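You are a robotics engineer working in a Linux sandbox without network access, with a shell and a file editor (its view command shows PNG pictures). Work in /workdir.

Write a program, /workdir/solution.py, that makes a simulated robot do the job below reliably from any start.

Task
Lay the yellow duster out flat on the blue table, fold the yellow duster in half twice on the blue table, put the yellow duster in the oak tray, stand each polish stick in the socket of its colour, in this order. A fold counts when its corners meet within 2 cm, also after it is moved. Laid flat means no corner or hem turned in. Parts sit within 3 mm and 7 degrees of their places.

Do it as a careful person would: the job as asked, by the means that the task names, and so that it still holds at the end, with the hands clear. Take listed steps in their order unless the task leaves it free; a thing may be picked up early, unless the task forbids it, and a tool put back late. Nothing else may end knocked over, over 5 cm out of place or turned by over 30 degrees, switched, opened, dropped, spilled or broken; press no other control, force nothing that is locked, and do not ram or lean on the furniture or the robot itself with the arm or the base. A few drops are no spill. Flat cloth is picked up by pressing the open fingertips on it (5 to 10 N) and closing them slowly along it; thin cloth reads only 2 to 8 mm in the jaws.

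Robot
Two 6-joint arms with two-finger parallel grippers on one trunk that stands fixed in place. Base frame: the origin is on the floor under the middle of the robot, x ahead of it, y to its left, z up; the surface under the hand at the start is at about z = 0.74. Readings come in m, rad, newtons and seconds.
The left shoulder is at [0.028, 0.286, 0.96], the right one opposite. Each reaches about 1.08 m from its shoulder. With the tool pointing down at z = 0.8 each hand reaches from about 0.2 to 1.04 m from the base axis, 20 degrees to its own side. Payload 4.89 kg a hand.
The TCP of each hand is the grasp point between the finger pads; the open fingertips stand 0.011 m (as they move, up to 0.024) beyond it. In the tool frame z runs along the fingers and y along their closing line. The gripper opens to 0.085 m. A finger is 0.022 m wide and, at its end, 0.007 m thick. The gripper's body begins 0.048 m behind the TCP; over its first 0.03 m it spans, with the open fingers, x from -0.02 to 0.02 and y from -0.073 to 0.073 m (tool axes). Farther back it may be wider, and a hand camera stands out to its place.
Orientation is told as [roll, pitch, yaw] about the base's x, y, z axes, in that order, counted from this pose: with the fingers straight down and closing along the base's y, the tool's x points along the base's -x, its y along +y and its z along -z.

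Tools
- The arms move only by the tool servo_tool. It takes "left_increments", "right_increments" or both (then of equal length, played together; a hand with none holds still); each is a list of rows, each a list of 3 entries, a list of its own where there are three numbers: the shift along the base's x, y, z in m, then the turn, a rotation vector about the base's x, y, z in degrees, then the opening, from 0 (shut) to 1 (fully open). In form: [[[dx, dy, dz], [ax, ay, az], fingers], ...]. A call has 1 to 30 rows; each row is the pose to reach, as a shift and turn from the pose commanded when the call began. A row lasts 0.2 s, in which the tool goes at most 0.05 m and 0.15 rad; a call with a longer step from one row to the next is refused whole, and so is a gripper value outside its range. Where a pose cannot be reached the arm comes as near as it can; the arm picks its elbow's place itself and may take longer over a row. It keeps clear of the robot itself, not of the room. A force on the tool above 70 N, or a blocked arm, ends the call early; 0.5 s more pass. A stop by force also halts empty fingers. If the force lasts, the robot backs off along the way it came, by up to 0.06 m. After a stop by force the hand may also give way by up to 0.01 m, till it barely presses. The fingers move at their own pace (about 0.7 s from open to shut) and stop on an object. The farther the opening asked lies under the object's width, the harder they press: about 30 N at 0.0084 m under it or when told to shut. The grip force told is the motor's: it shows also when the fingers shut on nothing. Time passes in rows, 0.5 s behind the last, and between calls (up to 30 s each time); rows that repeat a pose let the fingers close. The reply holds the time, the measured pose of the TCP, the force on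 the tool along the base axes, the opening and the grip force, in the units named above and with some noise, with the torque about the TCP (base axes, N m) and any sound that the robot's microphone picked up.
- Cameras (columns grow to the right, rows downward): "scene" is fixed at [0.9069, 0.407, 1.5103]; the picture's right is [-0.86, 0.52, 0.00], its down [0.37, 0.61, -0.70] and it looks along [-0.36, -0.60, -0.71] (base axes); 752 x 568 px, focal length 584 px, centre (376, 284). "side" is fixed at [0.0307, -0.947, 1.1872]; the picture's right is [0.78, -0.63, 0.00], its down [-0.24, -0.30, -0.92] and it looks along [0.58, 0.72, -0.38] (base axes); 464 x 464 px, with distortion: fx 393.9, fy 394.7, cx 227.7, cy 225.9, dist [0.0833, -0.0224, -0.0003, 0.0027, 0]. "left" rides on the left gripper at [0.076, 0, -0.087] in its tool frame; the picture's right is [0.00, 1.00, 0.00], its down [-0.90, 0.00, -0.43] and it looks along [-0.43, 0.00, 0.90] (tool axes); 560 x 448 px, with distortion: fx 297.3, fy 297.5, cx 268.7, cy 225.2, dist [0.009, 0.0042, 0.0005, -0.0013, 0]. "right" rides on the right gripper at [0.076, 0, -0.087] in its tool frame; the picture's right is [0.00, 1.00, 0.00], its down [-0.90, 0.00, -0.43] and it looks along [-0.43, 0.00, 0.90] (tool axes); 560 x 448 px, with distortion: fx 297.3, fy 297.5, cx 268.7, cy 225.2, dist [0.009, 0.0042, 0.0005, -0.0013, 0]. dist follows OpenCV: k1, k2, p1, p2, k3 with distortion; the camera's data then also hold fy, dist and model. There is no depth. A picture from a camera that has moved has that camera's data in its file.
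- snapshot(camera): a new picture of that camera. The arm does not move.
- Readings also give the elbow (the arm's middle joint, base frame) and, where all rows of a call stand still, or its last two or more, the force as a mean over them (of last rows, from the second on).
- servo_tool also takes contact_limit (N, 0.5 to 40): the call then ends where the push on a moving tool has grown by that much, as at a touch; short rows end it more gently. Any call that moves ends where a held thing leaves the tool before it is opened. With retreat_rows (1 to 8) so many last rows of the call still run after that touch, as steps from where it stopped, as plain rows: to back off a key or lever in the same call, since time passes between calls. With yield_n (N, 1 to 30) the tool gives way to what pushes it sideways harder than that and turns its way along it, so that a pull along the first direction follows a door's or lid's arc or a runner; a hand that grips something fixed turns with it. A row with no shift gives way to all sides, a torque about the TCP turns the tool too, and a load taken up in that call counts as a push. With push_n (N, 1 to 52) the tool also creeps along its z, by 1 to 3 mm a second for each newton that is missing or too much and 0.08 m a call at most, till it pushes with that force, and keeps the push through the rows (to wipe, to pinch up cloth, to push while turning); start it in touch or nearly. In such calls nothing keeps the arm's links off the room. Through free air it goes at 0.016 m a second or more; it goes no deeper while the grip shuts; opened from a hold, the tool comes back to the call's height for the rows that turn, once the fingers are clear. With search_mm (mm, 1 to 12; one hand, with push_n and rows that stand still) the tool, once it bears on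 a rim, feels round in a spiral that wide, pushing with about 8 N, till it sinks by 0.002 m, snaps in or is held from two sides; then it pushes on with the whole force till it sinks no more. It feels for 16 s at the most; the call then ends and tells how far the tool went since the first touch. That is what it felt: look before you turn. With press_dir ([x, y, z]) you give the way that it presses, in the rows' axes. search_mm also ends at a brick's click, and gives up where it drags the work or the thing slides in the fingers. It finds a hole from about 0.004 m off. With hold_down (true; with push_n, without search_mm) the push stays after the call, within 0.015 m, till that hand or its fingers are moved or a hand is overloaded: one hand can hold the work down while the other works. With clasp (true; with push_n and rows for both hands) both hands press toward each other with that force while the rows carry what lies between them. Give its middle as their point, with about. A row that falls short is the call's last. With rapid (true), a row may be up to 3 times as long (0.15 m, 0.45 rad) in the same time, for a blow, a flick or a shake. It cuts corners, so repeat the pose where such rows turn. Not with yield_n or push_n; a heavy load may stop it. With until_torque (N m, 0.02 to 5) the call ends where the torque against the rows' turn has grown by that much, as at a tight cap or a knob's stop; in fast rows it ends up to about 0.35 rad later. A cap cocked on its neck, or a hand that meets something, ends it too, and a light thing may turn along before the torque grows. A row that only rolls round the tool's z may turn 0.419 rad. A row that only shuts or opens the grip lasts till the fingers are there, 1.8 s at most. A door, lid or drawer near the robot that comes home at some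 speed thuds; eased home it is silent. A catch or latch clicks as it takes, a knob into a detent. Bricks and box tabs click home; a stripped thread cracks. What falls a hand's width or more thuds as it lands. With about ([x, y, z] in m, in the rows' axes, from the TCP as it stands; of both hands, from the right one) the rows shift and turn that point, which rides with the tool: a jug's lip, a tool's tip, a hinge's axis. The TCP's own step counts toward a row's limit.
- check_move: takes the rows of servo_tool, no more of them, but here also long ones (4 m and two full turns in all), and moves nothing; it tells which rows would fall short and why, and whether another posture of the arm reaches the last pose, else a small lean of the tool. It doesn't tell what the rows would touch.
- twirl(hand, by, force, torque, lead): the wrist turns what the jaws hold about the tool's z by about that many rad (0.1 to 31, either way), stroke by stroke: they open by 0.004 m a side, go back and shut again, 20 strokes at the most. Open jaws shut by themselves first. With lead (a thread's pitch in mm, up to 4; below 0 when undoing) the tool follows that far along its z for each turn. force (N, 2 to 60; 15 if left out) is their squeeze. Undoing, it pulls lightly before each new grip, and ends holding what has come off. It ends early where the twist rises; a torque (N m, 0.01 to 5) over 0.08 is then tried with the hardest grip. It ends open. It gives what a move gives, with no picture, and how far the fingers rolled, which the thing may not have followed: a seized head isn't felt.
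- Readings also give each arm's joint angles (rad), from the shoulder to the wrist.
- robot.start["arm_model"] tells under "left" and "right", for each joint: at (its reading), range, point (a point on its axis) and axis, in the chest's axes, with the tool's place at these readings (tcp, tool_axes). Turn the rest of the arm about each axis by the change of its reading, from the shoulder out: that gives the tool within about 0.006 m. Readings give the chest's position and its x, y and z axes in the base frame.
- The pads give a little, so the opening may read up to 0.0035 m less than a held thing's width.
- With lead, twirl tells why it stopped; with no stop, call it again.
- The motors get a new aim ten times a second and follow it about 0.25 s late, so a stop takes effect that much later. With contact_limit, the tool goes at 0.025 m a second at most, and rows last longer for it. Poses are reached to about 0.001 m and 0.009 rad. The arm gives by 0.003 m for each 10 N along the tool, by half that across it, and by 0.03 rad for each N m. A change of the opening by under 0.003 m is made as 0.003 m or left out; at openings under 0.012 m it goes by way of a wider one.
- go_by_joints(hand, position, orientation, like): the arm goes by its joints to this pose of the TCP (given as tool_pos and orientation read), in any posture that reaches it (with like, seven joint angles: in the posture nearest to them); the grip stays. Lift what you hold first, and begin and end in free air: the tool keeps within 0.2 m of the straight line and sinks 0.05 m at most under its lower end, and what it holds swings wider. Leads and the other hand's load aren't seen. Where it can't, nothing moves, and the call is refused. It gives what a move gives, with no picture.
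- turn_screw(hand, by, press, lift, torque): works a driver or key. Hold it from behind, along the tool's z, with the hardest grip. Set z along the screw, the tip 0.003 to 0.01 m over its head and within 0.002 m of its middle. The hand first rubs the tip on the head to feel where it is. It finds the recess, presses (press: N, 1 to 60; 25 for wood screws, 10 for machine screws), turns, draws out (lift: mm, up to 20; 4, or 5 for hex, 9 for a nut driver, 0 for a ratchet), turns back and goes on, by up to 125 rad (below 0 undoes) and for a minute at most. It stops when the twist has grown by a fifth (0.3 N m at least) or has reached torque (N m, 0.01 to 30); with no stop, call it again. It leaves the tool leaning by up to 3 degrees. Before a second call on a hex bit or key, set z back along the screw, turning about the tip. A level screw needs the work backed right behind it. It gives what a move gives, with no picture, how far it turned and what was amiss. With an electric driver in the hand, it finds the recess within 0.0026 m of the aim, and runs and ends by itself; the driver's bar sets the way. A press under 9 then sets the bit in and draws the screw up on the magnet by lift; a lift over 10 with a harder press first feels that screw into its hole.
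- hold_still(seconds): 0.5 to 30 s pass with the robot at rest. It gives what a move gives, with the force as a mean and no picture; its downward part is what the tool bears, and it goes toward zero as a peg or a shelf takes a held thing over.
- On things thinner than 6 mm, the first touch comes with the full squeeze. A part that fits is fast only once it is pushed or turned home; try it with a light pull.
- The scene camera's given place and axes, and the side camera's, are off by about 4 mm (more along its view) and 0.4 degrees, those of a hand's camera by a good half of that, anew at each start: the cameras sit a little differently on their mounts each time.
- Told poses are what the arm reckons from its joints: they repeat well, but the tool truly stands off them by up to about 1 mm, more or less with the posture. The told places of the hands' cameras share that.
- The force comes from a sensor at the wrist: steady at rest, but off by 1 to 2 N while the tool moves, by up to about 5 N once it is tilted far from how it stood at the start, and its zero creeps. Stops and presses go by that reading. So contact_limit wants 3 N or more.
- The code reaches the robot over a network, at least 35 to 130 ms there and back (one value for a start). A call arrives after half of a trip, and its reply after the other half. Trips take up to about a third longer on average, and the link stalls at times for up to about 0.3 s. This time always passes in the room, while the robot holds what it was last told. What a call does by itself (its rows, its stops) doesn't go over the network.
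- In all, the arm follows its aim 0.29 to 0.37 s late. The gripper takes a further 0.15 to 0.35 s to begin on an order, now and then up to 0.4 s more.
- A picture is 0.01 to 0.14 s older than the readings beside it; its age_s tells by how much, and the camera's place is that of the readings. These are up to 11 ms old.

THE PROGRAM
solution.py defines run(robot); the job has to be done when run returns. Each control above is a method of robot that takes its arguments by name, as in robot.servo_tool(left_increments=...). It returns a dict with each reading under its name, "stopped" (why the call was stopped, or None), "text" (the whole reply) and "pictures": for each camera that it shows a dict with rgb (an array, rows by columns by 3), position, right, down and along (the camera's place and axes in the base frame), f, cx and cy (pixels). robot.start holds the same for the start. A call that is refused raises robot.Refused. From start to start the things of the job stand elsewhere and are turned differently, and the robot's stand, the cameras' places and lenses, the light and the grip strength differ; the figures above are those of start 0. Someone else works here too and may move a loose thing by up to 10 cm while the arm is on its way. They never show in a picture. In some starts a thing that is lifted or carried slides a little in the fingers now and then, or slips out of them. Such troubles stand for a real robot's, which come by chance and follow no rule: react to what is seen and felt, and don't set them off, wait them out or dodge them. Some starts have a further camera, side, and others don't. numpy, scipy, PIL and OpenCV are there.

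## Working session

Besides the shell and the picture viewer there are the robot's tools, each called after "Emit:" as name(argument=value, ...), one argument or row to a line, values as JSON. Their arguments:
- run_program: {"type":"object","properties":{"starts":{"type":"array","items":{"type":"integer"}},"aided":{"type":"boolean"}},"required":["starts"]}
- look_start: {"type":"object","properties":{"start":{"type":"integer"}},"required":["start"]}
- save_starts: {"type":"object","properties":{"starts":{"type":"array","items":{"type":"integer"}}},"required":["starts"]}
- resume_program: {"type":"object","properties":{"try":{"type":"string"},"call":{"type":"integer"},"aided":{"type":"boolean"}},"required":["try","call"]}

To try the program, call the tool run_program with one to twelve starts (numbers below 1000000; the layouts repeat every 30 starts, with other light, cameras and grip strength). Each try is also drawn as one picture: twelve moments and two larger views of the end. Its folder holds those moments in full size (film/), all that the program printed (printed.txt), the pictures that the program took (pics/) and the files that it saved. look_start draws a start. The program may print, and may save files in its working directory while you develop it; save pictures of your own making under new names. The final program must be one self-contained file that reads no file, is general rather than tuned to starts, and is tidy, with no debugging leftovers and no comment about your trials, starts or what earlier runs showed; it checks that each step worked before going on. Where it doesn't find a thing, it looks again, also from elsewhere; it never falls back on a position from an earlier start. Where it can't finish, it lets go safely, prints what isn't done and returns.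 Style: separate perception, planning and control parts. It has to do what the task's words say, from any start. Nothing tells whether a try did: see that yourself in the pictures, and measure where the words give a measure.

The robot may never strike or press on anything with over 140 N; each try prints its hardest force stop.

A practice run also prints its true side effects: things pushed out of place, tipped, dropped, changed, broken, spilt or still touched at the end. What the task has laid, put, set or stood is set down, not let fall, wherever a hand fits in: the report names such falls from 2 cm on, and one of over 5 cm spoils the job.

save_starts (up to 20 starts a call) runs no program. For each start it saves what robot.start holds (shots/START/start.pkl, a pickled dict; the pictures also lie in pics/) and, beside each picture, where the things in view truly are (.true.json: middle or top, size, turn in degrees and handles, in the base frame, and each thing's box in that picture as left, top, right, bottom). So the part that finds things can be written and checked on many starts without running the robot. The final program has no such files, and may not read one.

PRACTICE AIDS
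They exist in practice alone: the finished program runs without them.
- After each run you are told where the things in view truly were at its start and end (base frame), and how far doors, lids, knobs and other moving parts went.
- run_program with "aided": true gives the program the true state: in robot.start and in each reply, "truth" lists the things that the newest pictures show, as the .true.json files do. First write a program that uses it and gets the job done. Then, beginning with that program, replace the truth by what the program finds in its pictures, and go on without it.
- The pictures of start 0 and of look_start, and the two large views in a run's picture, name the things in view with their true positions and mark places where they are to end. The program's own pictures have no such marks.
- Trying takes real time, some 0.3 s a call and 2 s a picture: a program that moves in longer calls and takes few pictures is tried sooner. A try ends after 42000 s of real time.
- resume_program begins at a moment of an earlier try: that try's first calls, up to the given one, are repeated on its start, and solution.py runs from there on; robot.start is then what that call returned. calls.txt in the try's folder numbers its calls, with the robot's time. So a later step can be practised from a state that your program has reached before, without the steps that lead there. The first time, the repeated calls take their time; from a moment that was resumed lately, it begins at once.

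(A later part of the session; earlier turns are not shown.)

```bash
            arguments[hand + "_increments"] = [
                [(pose.tcp - now.tcp).tolist(),
                 Rotation.from_matrix(pose.axes @ now.axes.T).as_rotvec(degrees=True).tolist(),
                 float(np.clip(pose.opening / FULL_OPENING, 0, 1))] for pose in poses]
        return arguments

    def play(self, rows, **options):
        """Runs one call with a pose for each row; returns why it was stopped, or None."""
        self.state = self.robot.servo_tool(**self.increments(rows), **options)
        self.opening.update({hand: poses[-1].opening for hand, poses in rows.items()})
        if self.state["stopped"]: log("STOP", self.state["stopped"][:150])  #dbg
        return self.state["stopped"]

    def next_rows(self, ways, speed):
        """One call's rows from the present poses along the ways, and how many waypoints they pass."""
        rows, passed, turned = {hand: [] for hand in ways}, 0, 0.0
        last = {hand: self.pose(hand) for hand in ways}
        for goals in zip(*ways.values()):
            goals = dict(zip(ways, goals))
            shift = max(norm(goals[hand].point - last[hand].point) for hand in ways)
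            angle = max(np.hypot(goals[hand].yaw - last[hand].yaw, norm(goals[hand].lean - last[hand].lean))
                        for hand in ways)
            count = int(max(shift / min(ROW_SHIFT, speed * ROW_TIME), angle / ROW_TURN)) + 1
            for k in range(1, count + 1):
                turned += angle / count
                if turned > 2.9 or len(next(iter(rows.values()))) == ROWS_PER_CALL:
                    return rows, passed
                for hand in ways:
                    rows[hand].append(last[hand].blend(goals[hand], k / count))
            last, passed = goals, passed + 1
        return rows, passed

    def move(self, ways, speed=0.22, **options):
        """Takes each hand through its waypoints, all in step; returns why it ended early, or None."""
        while next(iter(ways.values())):
            rows, passed = self.next_rows(ways, speed)
            if stopped := self.play(rows, **options):
                return stopped
            if any(norm(self.pose(hand).point - rows[hand][-1].point) > 0.015 for hand in ways):
                log("SHORT", [(h, self.pose(h).point, rows[h][-1]) for h in ways], self.state["text"][:300])  #dbg
                return "fell short"
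            ways = {hand: way[passed:] for hand, way in ways.items()}
        return None

    def rise(self, hands, height=TRAVEL_HEIGHT):
        """Lifts low hands straight up."""
        poses = {hand: self.pose(hand) for hand in hands}
        ways = {hand: [pose.at(pose.point, height)] for hand, pose in poses.items()
                if pose.point[2] < TABLE_Z + height - 0.02}
        if ways:
            self.move(ways)

    def travel(self, goals):
        """Brings empty hands to their goals over everything on the table; a hand without a goal goes to rest."""
        idle = {hand: rest_pose(hand) for hand in HANDS
                if hand not in goals and norm(self.pose(hand).point - rest_pose(hand).point) > 0.05}
        self.rise(HANDS)
        if idle and goals and norm(self.pose("left").point - self.pose("right").point) < 0.4:
            self.move({hand: [self.pose(hand).blend(pose, 0.6)] for hand, pose in idle.items()})
        over = {hand: pose.at(pose.point, max(pose.point[2] - TABLE_Z, TRAVEL_HEIGHT)) for hand, pose in goals.items()}
        ways = {**{hand: [over[hand], goals[hand]] for hand in goals}, **{hand: [pose] * 2 for hand, pose in idle.items()}}
        return self.move(ways) if ways else None

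    def fits(self, poses):
        """Whether the robot can take up these poses together."""
        answer = self.robot.check_move(**self.increments({hand: [pose.moved(rise=0.02)] for hand, pose in poses.items()}))
        log("check", {k: v for k, v in answer.items() if "short" in k}, answer["text"][:200] if any(answer.get(h + " hand would fall short") for h in poses) else "")  #dbg
        return not any(answer.get(hand + " hand would fall short") for hand in poses)

    def set_jaws(self, hands, opening):
        return self.play({hand: [self.pose(hand).open(opening)] for hand in hands})

    def touch_down(self, poses):
        """Sets open fingertips down on the cloth; False if they cannot get there."""
        if self.travel({hand: pose.moved(rise=0.035) for hand, pose in poses.items()}):
            return False
        low = {hand: [pose.moved(rise=0.003 + 0.011 * np.sin(norm(pose.lean)) - tip_retreat(pose.opening))]
               for hand, pose in poses.items()}
        self.move(low, contact_limit=6)
        return all(self.pose(hand).point[2] < TABLE_Z + 0.025 for hand in poses)

    def pinch(self, holds, push):
        """Presses the fingertips on the cloth and shuts them slowly along it; returns the hands that got some."""
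        start = {hand: self.pose(hand) for hand in holds}
        wide = min(pose.opening for pose in start.values())
        openings = [wide] * 8 + list(np.arange(wide - 0.006, 0.0135, -0.006)) + [0, 0]
        self.play({hand: [start[hand].moved(hold.still * (wide - w) / 2).open(w) for w in openings]
                   for hand, hold in holds.items()}, push_n=push)
        log("pinch", [(h, self.width(h), self.squeeze(h)) for h in holds])  #dbg
        for hand in holds:
            for _ in range(2):
                if self.squeeze(hand) < 15 and self.holds_cloth(hand):      # the jaws stalled: ease off and shut again
                    self.play({hand: [self.pose(hand).open(w) for w in (self.width(hand) + 0.0035, 0, 0)]}, push_n=push)
                    log("again", hand, self.width(hand), self.squeeze(hand))  #dbg
        return [hand for hand in holds if self.holds_cloth(hand)]

    def holds_cloth(self, hand):
        return self.opening[hand] == 0 and self.width(hand) > 0.0009

    def holds_stick(self, hand):
        return self.opening[hand] == 0 and abs(self.width(hand) - 2 * STICK_RADIUS) < 0.007

    def carry_cloth(self, ways, speed):
        """Follows the ways to their end even if a hand loses its hold, so that the cloth is laid and not dropped."""
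        for _ in range(3):
            if not self.move(ways, speed):
                break
            hand, way = next(iter(ways.items()))
            here = self.pose(hand).point
            gaps = [gap_to_segment(here, a.point, b.point) for a, b in zip(way, way[1:])]
            passed = int(np.argmin(gaps)) + 1 if gaps and min(gaps) < 0.02 else 0
            ways = {hand: way[passed:] for hand, way in ways.items()}
        return all(self.holds_cloth(hand) for hand in ways)

    def let_go(self, hands, opening=0.03):
        self.set_jaws(hands, opening)
        self.rise(hands)

EOF
cat > src/e_job.py <<'EOF'

# ---------------------------------------------------------------------------------------------
# The job
# ---------------------------------------------------------------------------------------------

PINCH_OPENING, PINCH_PUSH = 0.046, 7            # takes the top layer
DEEP_OPENING, DEEP_PUSH = 0.06, 10              # takes both layers of the folded duster


class Scene:
    """Finds the things with the cameras and keeps where they were last seen."""

    def __init__(self, arms):
        self.arms = arms
        self.sticks, self.stand, self.cloth = {}, None, None
        first = [View(picture, fingers=camera in HANDS) for camera, picture in arms.robot.start["pictures"].items()]
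        self.table = find_table(first)
        if self.table is None:
            self.table = box(np.array([0.7, 0.0]), AHEAD, 0.7, 1.4)
        views = [self.look(place, 0.5) for place in survey_places(self.table)]
        self.table = find_table(views + first)
        if self.table is None:
            raise Trouble("the blue table was not found")
        self.stand = self.seek("stand", lambda view: find_stand(view, self.table), None, 0.28, views)
        self.tray = self.seek("tray", lambda view: find_tray(view, self.table), None, 0.42, views)
        self.note_sticks(views)
        for colour in COLOURS:
            if colour not in self.sticks:
                self.locate_stick(colour)
        self.cloth = self.seek("duster", self.cloth_in, None, 0.45, views)
        log("table", self.table[[0, 2]], "tray", self.tray, "stand", self.stand.place, self.sticks)  #dbg

    def look(self, place, distance, hand=None, yaw=None):
        """A hand camera's view of a place on the table."""
        hand = hand or nearer_hand(place)
        if yaw is None:
            pose = best_look_pose(hand, place, distance, self.arms.pose(hand).yaw)
        else:
            pose = look_pose(hand, place, distance, yaw)[0]
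        self.arms.travel({hand: pose})
        return self.arms.view(hand)

    def hints(self, find, last_place, views):
        """Places worth a close look: the last one, those in the given views, then those from a new search."""
        def new_views():
            yield from views
            yield self.arms.view("scene")
            for shift, distance in (((0, 0), 0.5), ((0.05, 0.14), 0.4), ((-0.05, -0.14), 0.4)):
                for place in survey_places(self.table):
                    yield self.look(place + shift, distance)

        if last_place is not None:
            yield last_place
        for view in new_views():
            if thing := find(view):
                yield thing.place

    def seek(self, name, find, last_place, distance, views=(), hand=None):
        """A thing as seen from close by and in the middle of the picture."""
        for place in self.hints(find, last_place, views):
            for attempt in range(3):
                self.last_view = self.look(place, distance + 0.05 * attempt, hand)
                thing = find(self.last_view)
                if thing is None:
                    break
                if getattr(thing, "whole", True) and norm(thing.place - place) < 0.2 * distance or attempt == 2:
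                    return thing
                place = thing.place
        raise Trouble(f"the {name} was not found")

    def measure(self, hand, find, place, distance):
        """A thing seen twice, with the hand turned half round between, which shows the camera's error and removes it."""
        pan = shoulder_pan(hand, look_pose(hand, place, distance, 0)[0])
        views = [self.look(place, distance, hand, pan + yaw) for yaw in (-np.pi / 2, np.pi / 2)]
        things = [find(view) for view in views]
        if all(things) and all(getattr(thing, "whole", True) for thing in things):
            offset = camera_offset(views, [thing.place for thing in things])
            log("camera offset", hand, offset * 1000)  #dbg
            if norm(offset) < 0.008:
                self.arms.camera_offset[hand] += offset
                views[1].origin += offset @ views[1].axes[:2]
                return find(views[1])
        return None

    def cloth_in(self, view, height=0.003):
        return find_cloth(view, self.table, self.tray, height)

    def note_sticks(self, views):
        for colour in COLOURS:
            seen = [(norm(view.slant(stick.place)) + 3 * (1 - stick.fit), stick) for view in views
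                    if (stick := find_stick(view, colour, self.table, self.stand)) and stick.fit > 0.72]
            if seen:
                self.sticks[colour] = min(seen, key=lambda entry: entry[0])[1]

    def locate_stick(self, colour, hand=None):
        last = self.sticks[colour].place if colour in self.sticks else None
        stick = self.seek(colour + " stick", lambda view: find_stick(view, colour, self.table, self.stand), last, 0.25,
                          hand=hand)
        self.note_sticks([self.last_view])
        self.sticks[colour] = stick
        log("stick", colour, stick, truth_of(colour + " polish stick"))  #dbg
        return stick

    def locate_cloth(self, expected=None, distance=0.5, height=0.003, hand=None):
        last = self.cloth.place if expected is None else expected
        self.cloth = self.seek("duster", lambda view: self.cloth_in(view, height), last, distance, hand=hand)
        self.note_sticks([self.last_view])
        log_cloth(self.cloth)  #dbg
        return self.cloth

    def locate_tray(self, hand):
        self.tray = self.seek("tray", lambda view: find_tray(view, self.table), self.tray.place, 0.42, hand=hand)
        return self.tray

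    def obstacles(self):
        return [self.tray.border(), self.stand.border()]

    def things_but(self, colour):
        """Points along the borders of everything on the table except one stick."""
        borders = self.obstacles() + [stick.place + STICK_RADIUS * RIM[::5] for other, stick in self.sticks.items()
                                      if other != colour]
        points = [np.linspace(a, b, int(norm(b - a) / 0.01) + 2)
                  for border in borders for a, b in zip(border, np.roll(border, -1, 0))]
        return np.vstack(points + [self.cloth.points[::4]])


class StickWork:
    """Moves the sticks aside and stands them in their sockets."""

    def __init__(self, arms, scene):
        self.arms, self.scene = arms, scene

    def grasp(self, hand, pose):
        """Shuts the fingers on a stick; False if there was none."""
        self.arms.travel({hand: pose.moved(rise=0.035)})
        if self.arms.move({hand: [pose]}, contact_limit=4):
            self.arms.rise([hand])
            return False
        self.arms.set_jaws([hand], 0)
        log("grasp", hand, self.arms.width(hand), self.arms.squeeze(hand))  #dbg
        if not self.arms.holds_stick(hand):
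            self.arms.let_go([hand], STICK_OPENING)
        return self.arms.holds_stick(hand)

    def carry(self, hand, way):
        """False, with the hand open and raised, if the stick is lost on the way."""
        self.arms.move({hand: [pose.open(0) for pose in way]}, 0.15)
        if not self.arms.holds_stick(hand):
            self.arms.let_go([hand], STICK_OPENING)
        return self.arms.holds_stick(hand)

    def set_down(self, hand, pose):
        self.arms.move({hand: [pose.open(0).moved(rise=-0.008)]}, contact_limit=4)
        log("set down", (self.arms.pose(hand).point - pose.point) * 1000)  #dbg
        self.arms.let_go([hand], STICK_OPENING)

    def set_upright(self, colour, stick, places):
        things = self.scene.things_but(colour)
        for hand, pose, tilt in plan_righting(stick, things):
            if goal := plan_set_down(hand, places, pose.yaw, tilt, things):
                place, standing = goal
                turned = stick_pose(stick.place, pose.yaw, tilt).moved(rise=0.07)
                way = [pose.moved(rise=0.09), turned, standing.moved(rise=0.07), standing.moved(rise=0.015)]
                if self.grasp(hand, pose) and self.carry(hand, way):
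                    self.set_down(hand, standing)
                    self.scene.sticks[colour] = Stick(place, None, 1.0)
                return
        raise Trouble(f"the {colour} stick lies out of reach")

    def bring(self, colour, is_good, keep_out, cost):
        """Stands a stick on a place that is_good accepts, by way of the other hand if need be; returns it as last seen."""
        for _ in range(8):
            last = self.scene.sticks[colour].place
            stick = self.scene.locate_stick(colour, self.best_hand(last, cost))
            if stick.axis is None and is_good(stick.place):
                return stick
            things = self.scene.things_but(colour)
            free = free_places(self.scene.table, things, [self.scene.stand.border(0.085), self.scene.tray.border()])
            good = sorted((p for p in free if is_good(p) and clear_of(p, keep_out, 0)),
                          key=lambda p: norm(p - stick.place) + cost(p))
            between = sorted((p for p in free if all(reaches_upright(hand, p) for hand in HANDS)),
                             key=lambda p: norm(p - stick.place))
            if stick.axis is not None:
                self.set_upright(colour, stick, between + good)
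            elif not (self.shift(colour, stick, good, things) or self.shift(colour, stick, between, things)):
                raise Trouble(f"the {colour} stick is out of reach")
        raise Trouble(f"the {colour} stick could not be moved")

    @staticmethod
    def best_hand(place, cost):
        return nearer_hand(place)

    def shift(self, colour, stick, places, things):
        """Carries an upright stick to the first of the places that a hand can bring it to; False if none can."""
        plans = []
        for hand in HANDS:
            if grasp := plan_stick_grasp(hand, stick.place, things, 0):
                effort, yaw, tilt = grasp
                if goal := plan_set_down(hand, places, yaw, tilt, things):
                    rank = next(k for k, place in enumerate(places) if place is goal[0])
                    plans.append((effort + rank / len(places), hand, stick_pose(stick.place, yaw, tilt), *goal))
        if not plans:
            return False
        _, hand, pose, place, standing = min(plans, key=lambda plan: plan[0])
        rise = carrying_height(stick.place, place, things)
        log("shift", colour, hand, pose, place, rise)  #dbg
        way = [pose.moved(rise=rise), standing.moved(rise=rise), standing.moved(rise=min(rise, 0.015))]
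        if self.grasp(hand, pose) and self.carry(hand, way):
            self.set_down(hand, standing)
            self.scene.sticks[colour] = Stick(place, None, 1.0)
        return True

    def inserting_hand(self, colour):
        socket = self.scene.stand.sockets[colour]
        return max(HANDS, key=lambda hand: reach_to_spare(hand, stick_pose(socket, 0, 0).moved(rise=0.09)))

    def clear_away(self, lane):
        """Moves every stick out of the lane and away from the duster."""
        def clearance(place):
            return min(-depth_in(lane.border(0.05), place), -depth_in(self.scene.cloth.points, place) - 0.09)

        moved = False
        for _ in range(2 * len(COLOURS)):
            in_the_way = [colour for colour, stick in self.scene.sticks.items() if clearance(stick.place) < 0]
            if not in_the_way:
                return moved
            colour = max(in_the_way, key=lambda c: self.scene.sticks[c].place[1])
            hand, moved = self.inserting_hand(colour), True
            self.bring(colour, lambda place: clearance(place) >= 0, [lane.border(0.075)],
                       lambda place: 0.3 * (not reaches_upright(hand, place)) + 5 * max(0, 0.025 - clearance(place)))
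        raise Trouble("the sticks could not be moved out of the duster's way")

    def insert(self, colour):
        """Stands a stick in its socket and sees that it does."""
        hand, scene = self.inserting_hand(colour), self.scene
        for _ in range(4):
            stick = self.bring(colour, lambda place: reaches_upright(hand, place), [],
                               lambda place: 5 * max(0, 0.03 - reach_to_spare(hand, stick_pose(place, 0, 0).moved(rise=0.09))))
            if nearer_hand(stick.place) != hand:
                stick = scene.locate_stick(colour, hand)
            yaw = min((heading(scene.stand.along * sign) for sign in (1, -1)), key=lambda y: abs(y - SIDE[hand] * -0.3))
            grasp = plan_stick_grasp(hand, stick.place, scene.things_but(colour), yaw, most_tilt=0)
            if stick.axis is not None or not grasp or not self.grasp(hand, stick_pose(stick.place, grasp[1], 0)):
                continue
            if self.push_home(hand, colour, yaw):
                view = scene.look(scene.stand.sockets[colour], 0.25, hand, yaw)
                log("inserted", colour, truth_of(colour + " polish stick"), scene.stand.sockets[colour])  #dbg
                if stick_stands_in(view, colour, scene.stand.sockets[colour]):
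                    del scene.sticks[colour]
                    return
        raise Trouble(f"the {colour} stick is not in its socket")

    def push_home(self, hand, colour, yaw):
        arms, stand = self.arms, self.scene.stand
        way = [arms.pose(hand).moved(rise=0.08)]
        for _ in range(3):
            socket = stand.sockets[colour]
            looking = stick_pose(socket + toward(yaw) * CAMERA_PLACE[0], yaw, 0).moved(rise=0.085)
            if not self.carry(hand, way + [looking]):
                return False
            way, seen = [], find_socket(arms.view(hand), colour, self.scene.table)
            log("socket", colour, seen and (seen.place - socket) * 1000, seen and seen.fit)  #dbg
            if seen is None or norm(seen.place - socket) < 0.003:
                break
            stand.sockets[colour] = seen.place
        seated = stick_pose(stand.sockets[colour], yaw, 0, opening=0).moved(rise=SOCKET_FLOOR)
        if not self.carry(hand, [seated.moved(rise=0.077), seated.moved(rise=0.03)]):
            return False
        arms.move({hand: [seated.moved(rise=-0.006)]}, contact_limit=4)
        log("touch", (arms.pose(hand).point - seated.point) * 1000, arms.state[hand + "_ft_force"])  #dbg
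        if arms.pose(hand).point[2] > seated.point[2] + 0.004:
            arms.play({hand: [arms.pose(hand)] * 10}, push_n=10, search_mm=5)
            log("search", (arms.pose(hand).point - seated.point) * 1000, arms.state["text"][:300])  #dbg
        arms.let_go([hand], 0.038)
        return True

    def insert_all(self):
        scene = self.scene
        for hand in {self.inserting_hand(colour) for colour in COLOURS}:
            def find(view):
                return find_stand(view, scene.table)
            scene.stand = scene.seek("stand", find, scene.stand.place, 0.28, hand=hand)
            scene.stand = scene.measure(hand, find, scene.stand.place, 0.24) or scene.stand
            log("stand", scene.stand, truth_of("polish stick stand"))  #dbg
        while scene.sticks:
            self.insert(min(scene.sticks, key=lambda colour: norm(scene.sticks[colour].place - scene.stand.place)))


class ClothWork:
    """Lays the duster out, folds it and puts it away."""

    def __init__(self, arms, scene, sticks):
        self.arms, self.scene, self.sticks = arms, scene, sticks
        self.lane = plan_lane(scene.table, scene.tray, scene.stand)
        self.last_held = []
        log(self.lane)  #dbg

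    def take(self, holds, poses, push):
        """Pinches the cloth at all holds; if one hand gets none, all let go again."""
        if self.arms.touch_down(poses) and len(self.arms.pinch(holds, push)) == len(holds):
            return True
        self.arms.let_go(list(holds), PINCH_OPENING)
        return False

    def follow(self, track, spread, yaws, speed):
        """Carries the cloth along a track of places and heights, the hands at their offsets from it."""
        ways = {hand: [reaching(hand, Pose(above(place + spread[hand], height), yaws[hand], NO_LEAN, 0))
                       for place, height in track] for hand in yaws}
        return self.arms.carry_cloth(ways, speed)

    def swing_round(self, hands, place, height, angle, yaws):
        """Lifts the cloth, then brings it over a place while the line between the hands turns by an angle."""
        start = {hand: self.arms.pose(hand) for hand in hands}
        middle = np.mean([pose.point[:2] for pose in start.values()], 0)
        ways = {hand: [] for hand in hands}
        for hand, share in product(hands, (0, 1 / 3, 2 / 3, 1)):
            offset = turn(UP, angle * share) @ flat(start[hand].point[:2] - middle)
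            pose = Pose(above(middle + (place - middle) * share, height) + offset,
                        start[hand].yaw + (yaws[hand] - start[hand].yaw) * share, NO_LEAN, 0)
            ways[hand].append(reaching(hand, pose))
        return self.arms.carry_cloth(ways, 0.15)

    def hand_line(self):
        return (self.arms.pose("left").point - self.arms.pose("right").point)[:2]

    def hang_and_lay(self, lift):
        """Lifts the duster till it hangs free, draws it taut between the hands, and lays it down along the lane."""
        arms, lane = self.arms, self.lane
        if not arms.touch_down(lift.poses):
            arms.rise(HANDS)
            return None
        hands = arms.pinch(lift.holds, PINCH_PUSH)
        if len(hands) < len(lift.holds):
            arms.let_go(list(lift.holds), PINCH_OPENING)
            self.last_held = [hold.place for hand, hold in lift.holds.items() if hand not in hands]
            return None
        start, end = (lane.near, lane.far) if lift.way > 0 else (lane.far, lane.near + 0.04)
        height, angle = 0.44, 0.0
        yaws = {hand: 0.0 for hand in hands}
        if len(hands) == 2:
            height, angle = 0.36, wrap(np.pi / 2 - heading(self.hand_line()))
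        self.swing_round(hands, lane.at(start), height, angle, yaws)
        half = 0.0
        if len(hands) == 2:
            log("span before", norm(self.hand_line()))  #dbg
            if all(arms.holds_cloth(hand) for hand in hands):
                arms.move({hand: [reaching(hand, Pose(above(lane.at(start, 0.19 * SIDE[hand]), height), 0, NO_LEAN, 0))]
                           for hand in hands}, contact_limit=3.5)
            half = norm(self.hand_line()) / 2 - 0.007
            log("span", norm(self.hand_line()), [(arms.width(h), arms.state[h + "_ft_force"]) for h in hands]); peek(arms, "scene")  #dbg
        spread = {hand: LEFTWARD * SIDE[hand] * half for hand in hands}
        self.follow(laying_track(lane.at(start), AHEAD * lift.way, hang_profile(height, abs(end - start))), spread, yaws, 0.13)
        outward = {hand: LEFTWARD * SIDE[hand] * (half > 0) for hand in hands}
        self.follow([(lane.at(end), 0.005)], {hand: spread[hand] - 0.008 * outward[hand] for hand in hands}, yaws, 0.1)
        down = {hand: arms.pose(hand) for hand in hands}
        arms.play({hand: [down[hand].moved(outward[hand] * 0.68 * w).open(w) for w in np.linspace(0.014, PINCH_OPENING, 6)]
                   for hand in hands})
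        arms.rise(hands)
        self.last_held = [pose.point[:2] for pose in down.values()]
        return lane.at(end - lift.way * 0.14)

    def lay_flat(self):
        scene, expected, best, stalled = self.scene, None, 0.0, 0
        for _ in range(7):
            outline = scene.locate_cloth(expected)
            if self.sticks.clear_away(self.lane):
                outline = scene.locate_cloth()
            if lies_flat(outline):
                return
            stalled = 0 if outline.cover > best + 0.04 or outline.cover > 0.7 else stalled + 1
            best = max(best, outline.cover)
            options = (outline, self.last_held, scene.table, scene.obstacles(), PINCH_OPENING)
            lifts = [] if stalled > 1 else list(two_hand_lifts(*options))[:6]
            lift = next((lift for lift in lifts + list(one_hand_lifts(*options)) if self.arms.fits(lift.poses)), None)
            if lift is None:
                raise Trouble("the duster is out of reach")
            if len(lift.holds) == 1:
                best, stalled = 0.0, 0
            log_lift(lift)  #dbg
            expected = self.hang_and_lay(lift)
        raise Trouble("the duster could not be laid flat")

    def measured(self, distance, height=0.003):
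        scene = self.scene
        return scene.measure(nearer_hand(scene.cloth.place), lambda view: scene.cloth_in(view, height),
                             scene.cloth.place, distance) or scene.cloth

    def fold_once(self):
        """Pinches the crease with both hands, so that the halves hang side by side, and lays them down."""
        outline = self.measured(0.45)
        log_cloth(outline)  #dbg
        plan = next((plan for plan in first_fold_holds(outline, PINCH_OPENING) if self.arms.fits(plan[1])), None)
        if plan is None or not self.take(*plan, PINCH_PUSH):
            return False
        peek(self.arms, "left"); peek(self.arms, "right")  #dbg
        goal = self.lane.at(self.lane.near + 0.22)
        direction = AHEAD * np.copysign(1, goal[0] - outline.place[0])
        track = laying_track(goal - direction * 0.14, direction, FOLD_PROFILE)
        line = self.hand_line()
        angle = wrap(np.pi / 2 - heading(line))
        yaws = {hand: self.arms.pose(hand).yaw + angle for hand in HANDS}
        self.swing_round(HANDS, *track[0], angle, yaws)
        self.follow(track[1:], {hand: LEFTWARD * SIDE[hand] * norm(line) / 2 for hand in HANDS}, yaws, 0.08)
        self.arms.let_go(HANDS)
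        return is_folded(self.scene.locate_cloth(goal, 0.4, 0.005), 1)

    def fold_again(self):
        """Pinches the middle of the strip and lays it down with the new crease toward the tray."""
        outline = self.measured(0.36, 0.005)
        log_cloth(outline)  #dbg
        hand, hold = nearer_hand(outline.place), Hold(outline.place, outline.along, np.zeros(2))
        pose = press_pose(hand, hold, DEEP_OPENING, 0)
        if pose is None or not self.take({hand: hold}, {hand: pose}, DEEP_PUSH):
            return False
        peek(self.arms, hand)  #dbg
        self.crease_side = LEFTWARD * np.sign(self.scene.tray.place[1] - self.lane.middle)
        goal = self.lane.at(self.lane.near + 0.2) + self.crease_side * 0.03
        track = laying_track(goal - self.crease_side * 0.14, self.crease_side, FOLD_PROFILE)
        yaws = {hand: pose.yaw - wrap(pose.yaw, np.pi)}
        self.swing_round([hand], *track[0], 0, yaws)
        self.follow(track[1:], {hand: np.zeros(2)}, yaws, 0.08)
        self.arms.let_go([hand])
        return is_folded(self.scene.locate_cloth(goal, 0.3, 0.008), 2)

    def put_in_tray(self):
        """Takes the folded duster by its second crease and draws it into the tray over the rim."""
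        scene = self.scene
        hand = min(HANDS, key=lambda h: max(norm(p - SHOULDER[h][:2]) for p in (scene.cloth.place, scene.tray.place)))
        tray = scene.locate_tray(hand)
        outline = scene.locate_cloth(None, 0.3, 0.012, hand)
        outward, direction = (max((toward(heading(along) + k * np.pi / 2) for k in range(4)), key=self.crease_side.dot)
                              for along in (outline.along, tray.along))
        hold = Hold(outline.edge_point(outline.place, outward) - outward * 0.008, outward, -outward)
        pose = press_pose(hand, hold, 0.04, 0)
        if pose is None or not self.take({hand: hold}, {hand: pose}, 5):
            return False
        track = laying_track(tray.place, direction, TRAY_PROFILE)
        yaws = {hand: pose.yaw + wrap(heading(direction) - heading(outward))}
        if self.swing_round([hand], *track[0], 0, yaws):
            self.follow(track[1:], {hand: np.zeros(2)}, yaws, 0.08)
        self.arms.let_go([hand])
        outline = scene.locate_cloth(tray.place, 0.35, 0.012, hand)
        return is_folded(outline, 2) and all(depth_in(tray.border(), point) > 0.003 for point in outline.points)

    def finish(self):
        for _ in range(1):
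            self.lay_flat()
            if self.fold_once() and self.fold_again() and self.put_in_tray():
                return
        raise Trouble("the duster is not folded and in the tray")


def run(robot):
    arms = Arms(robot)
    try:
        scene = Scene(arms)
        sticks = StickWork(arms, scene)
        ClothWork(arms, scene, sticks).finish()
        sticks.insert_all()
        print("Done: the duster is folded and in the tray, and the sticks stand in their sockets.")
    except (Trouble, robot.Refused) as trouble:
        print(f"Not finished: {trouble}.")
    arms.travel({})
EOF
cat > src/z_dev.py <<'EOF'


# ===================== dev harness =====================
import os, sys, time, json, traceback
_LOG = open("log.txt", "a") if "runs" in os.getcwd() else sys.stdout
_S = {"t": 0, "truth": [], "n": 0, "t0": time.time()}
def _r(x):
    if isinstance(x, (np.ndarray, float, np.floating)): return np.round(x, 3).tolist()
    if isinstance(x, dict): return {k: _r(v) for k, v in x.items()}
    if isinstance(x, (list, tuple)): return [_r(v) for v in x]
    return x
def log(*a): print("[%5.1f|%4d|%d]" % (_S["t"], time.time() - _S["t0"], _S.get("calls", 0)), *[_r(x) for x in a], file=_LOG, flush=True)
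def truth_of(name):
    t = next((t for t in _S["truth"] or [] if t["name"] == name), None)
    return t and (t["centre"], t.get("tilt"))
def peek(arms, cam): arms.robot.snapshot(camera=cam)
def _cloth(): return next((t for t in _S["truth"] or [] if t["name"] == "yellow duster"), None)
def log_cloth(o):
    c = _cloth(); k = o.corners(); p = np.array([x.place for x in k])
    log("CLOTH pic%d cover %.2f rect %d x %d fill %.2f whole %d" % (_S["n"], o.cover, o.length * 1e3, o.width * 1e3, o.area / o.length / o.width, o.whole),
        "sides", np.int32(norm(p - np.roll(p, 1, 0)) * 1e3), "diag", np.int32(norm(p[:2] - p[2:]) * 1e3), "blunt", np.int32([x.bluntness * 1e3 for x in k]), "ang", np.int32([np.degrees(x.angle) for x in k]))
    if c:
        oc = np.array(c["own_corners"]); D = norm(oc[:, None] - oc[None])
        log("   true open %.2f top %d" % (c["lies_open"], (c["top_z"] - .74) * 1e3), "gaps", np.int32(D[np.triu_indices(4, 1)] * 1e3), "z", np.int32((oc[:, 2] - .74) * 1e3))
    _S["outline"] = o; _draw()
def _draw(lift=None):
    o = _S["outline"]; v = View(_S["pic"]); g = Grid(o.place, 0.24, 0.001)
    px = np.float32(v.project(np.dstack([g.places, np.full(g.places.shape[:2], TABLE_Z + .003)])))
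    im = cv2.remap(_S["pic"]["rgb"], px[..., 0], px[..., 1], cv2.INTER_LINEAR)[..., ::-1].copy()
    u = lambda p: tuple(int(x) for x in ((np.array(p[:2]) - g.start) / g.step)[::-1])
    for t in o.tips: cv2.putText(im, "%d" % (t.merit * 9.99), u(t.place - unit(t.sides[0] + t.sides[1]) * .012), 0, .5, (0, 0, 0), 1)
    if _cloth():
        for i, k in enumerate(_cloth()["own_corners"]): cv2.circle(im, u(k), 3 + int((k[2] - .74) * 300), (0, 0, 255), 1 if k[2] > .745 else -1)
    for h in (lift.holds.values() if lift else []):
        for s in (1, -1): c = h.place + h.closing * s * .0265; cv2.line(im, u(c + across(h.closing) * .011), u(c - across(h.closing) * .011), (255, 0, 0), 4)
    cv2.imwrite("c%03d.jpg" % _S["n"], im)
def log_lift(lift): log("LIFT", lift.way, {h: (p.point[:2], p.yaw, norm(p.lean)) for h, p in lift.poses.items()}); _draw(lift)
class _Robot:
    def __init__(s, robot):
        s._r = robot; s.Refused = robot.Refused; s.start = dict(robot.start)
        if "left_tool_pos" not in s.start: s.start.update(robot.hold_still(seconds=0.5))
        if len(s.start.get("pictures") or {}) < 3: s.start["pictures"] = {"scene": robot.snapshot(camera="scene")["pictures"]["scene"]}
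    def __getattr__(s, name):
        def call(**kw):
            r = getattr(s._r, name)(**kw); _S["t"] = r.get("t", _S["t"]); _S["calls"] = _S.get("calls", 0) + 1
            if name == "snapshot":
                _S["n"] += 1; _S["truth"] = r.get("truth"); _S["pic"] = p = r["pictures"][kw["camera"]]
                d = {k: (v.tolist() if isinstance(v, np.ndarray) else v) for k, v in p.items() if k != "rgb"}; d["truth"] = _S["truth"]
                f = "p%03d_%s" % (_S["n"], kw["camera"]); cv2.imwrite(f + ".png", p["rgb"][..., ::-1]); json.dump(d, open(f + ".json", "w"))
            return r
        return call
def run(robot):
    sys.path.insert(0, "/workdir/dev"); ns = dict(globals())
    try:
        exec(open("/workdir/dev/entry.py").read(), ns); ns["entry"](_Robot(robot))
    except Exception: log(traceback.format_exc()[-900:])
    log("END")
EOF
cat > dev/entry.py <<'EOF'
def entry(robot):
    arms = Arms(robot)
    scene = Scene(arms); sticks = StickWork(arms, scene)
    try: ClothWork(arms, scene, sticks).finish(); log("CLOTH DONE")
    except Trouble as t: log("TROUBLE", str(t))
    sticks.insert_all(); log("STICKS DONE"); arms.travel({})
EOF
cat > dev/build.py <<'EOF'
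import sys,glob
dev=sys.argv[1]=='dev'; out=''
for f in sorted(glob.glob('/workdir/src/*.py')):
    if f.endswith('z_dev.py') and not dev: continue
    out+=''.join(l for l in open(f) if dev or not l.rstrip().endswith('#dbg'))
open('/workdir/solution.py','w').write(out); compile(out,'solution.py','exec'); print(len(out.splitlines()),'lines')
EOF
python3 dev/build.py dev; python3 -V; python3 -c "import scipy,cv2;print(scipy.__version__,cv2.__version__)"
cat > dev/t2.py <<'EOF'
import sys,glob,json,pickle,time; sys.path.insert(0,'/workdir')
from solution import *
from solution import _r
def load(f):
    d=json.load(open(f[:-4]+'.json')); d['rgb']=cv2.imread(f)[...,::-1].copy(); return View(d,fingers='scene' not in f and 'side' not in f)
if __name__=='__main__':
  for n in range(0,40,1):
    vs=[load(f) for f in glob.glob('shots/%d/pics/*.png'%n)]; table=find_table(vs); TT={}
    for f in glob.glob('shots/%d/pics/*.true.json'%n): TT.update({t['name']:t for t in json.load(open(f))['things']})
    tb=np.array(TT['blue table']['top'][:2]); st=[s for v in vs if (s:=find_stand(v,table))]
    tray=Tray(np.array(TT['oak tray']['centre'][:2]),toward(np.radians(TT['oak tray']['yaw']))); stand=Stand(tb+[-.01,-.29],LEFTWARD,{})
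    print(n,_r(tb),np.int32((table[[0,2]]-tb).ravel()*1e3),[np.int32((s.place-TT['polish stick stand']['centre'][:2])*1e3).tolist() for s in st],_r(plan_lane(table,tray,stand)))
EOF
python3 dev/t2.py
```

```text
1453 lines
Python 3.13.15
1.16.1 4.12.0
0 [0.698, -0.255] [-317 -614  352  605] [[3, -1], [-2, 4]] [0.4, 0.9, -0.1]
1 [0.648, -0.055] [-337 -624  342  610] [[0, 2]] [0.33, 0.83, 0.03]Traceback (most recent call last):
  File "/workdir/dev/t2.py", line 12, in <module>
    print(n,_r(tb),np.int32((table[[0,2]]-tb).ravel()*1e3),[np.int32((s.place-TT['polish stick stand']['centre'][:2])*1e3).tolist() for s in st],_r(plan_lane(table,tray,stand)))
                                                                              ~~^^^^^^^^^^^^^^^^^^^^^^
KeyError: 'polish stick stand'
```

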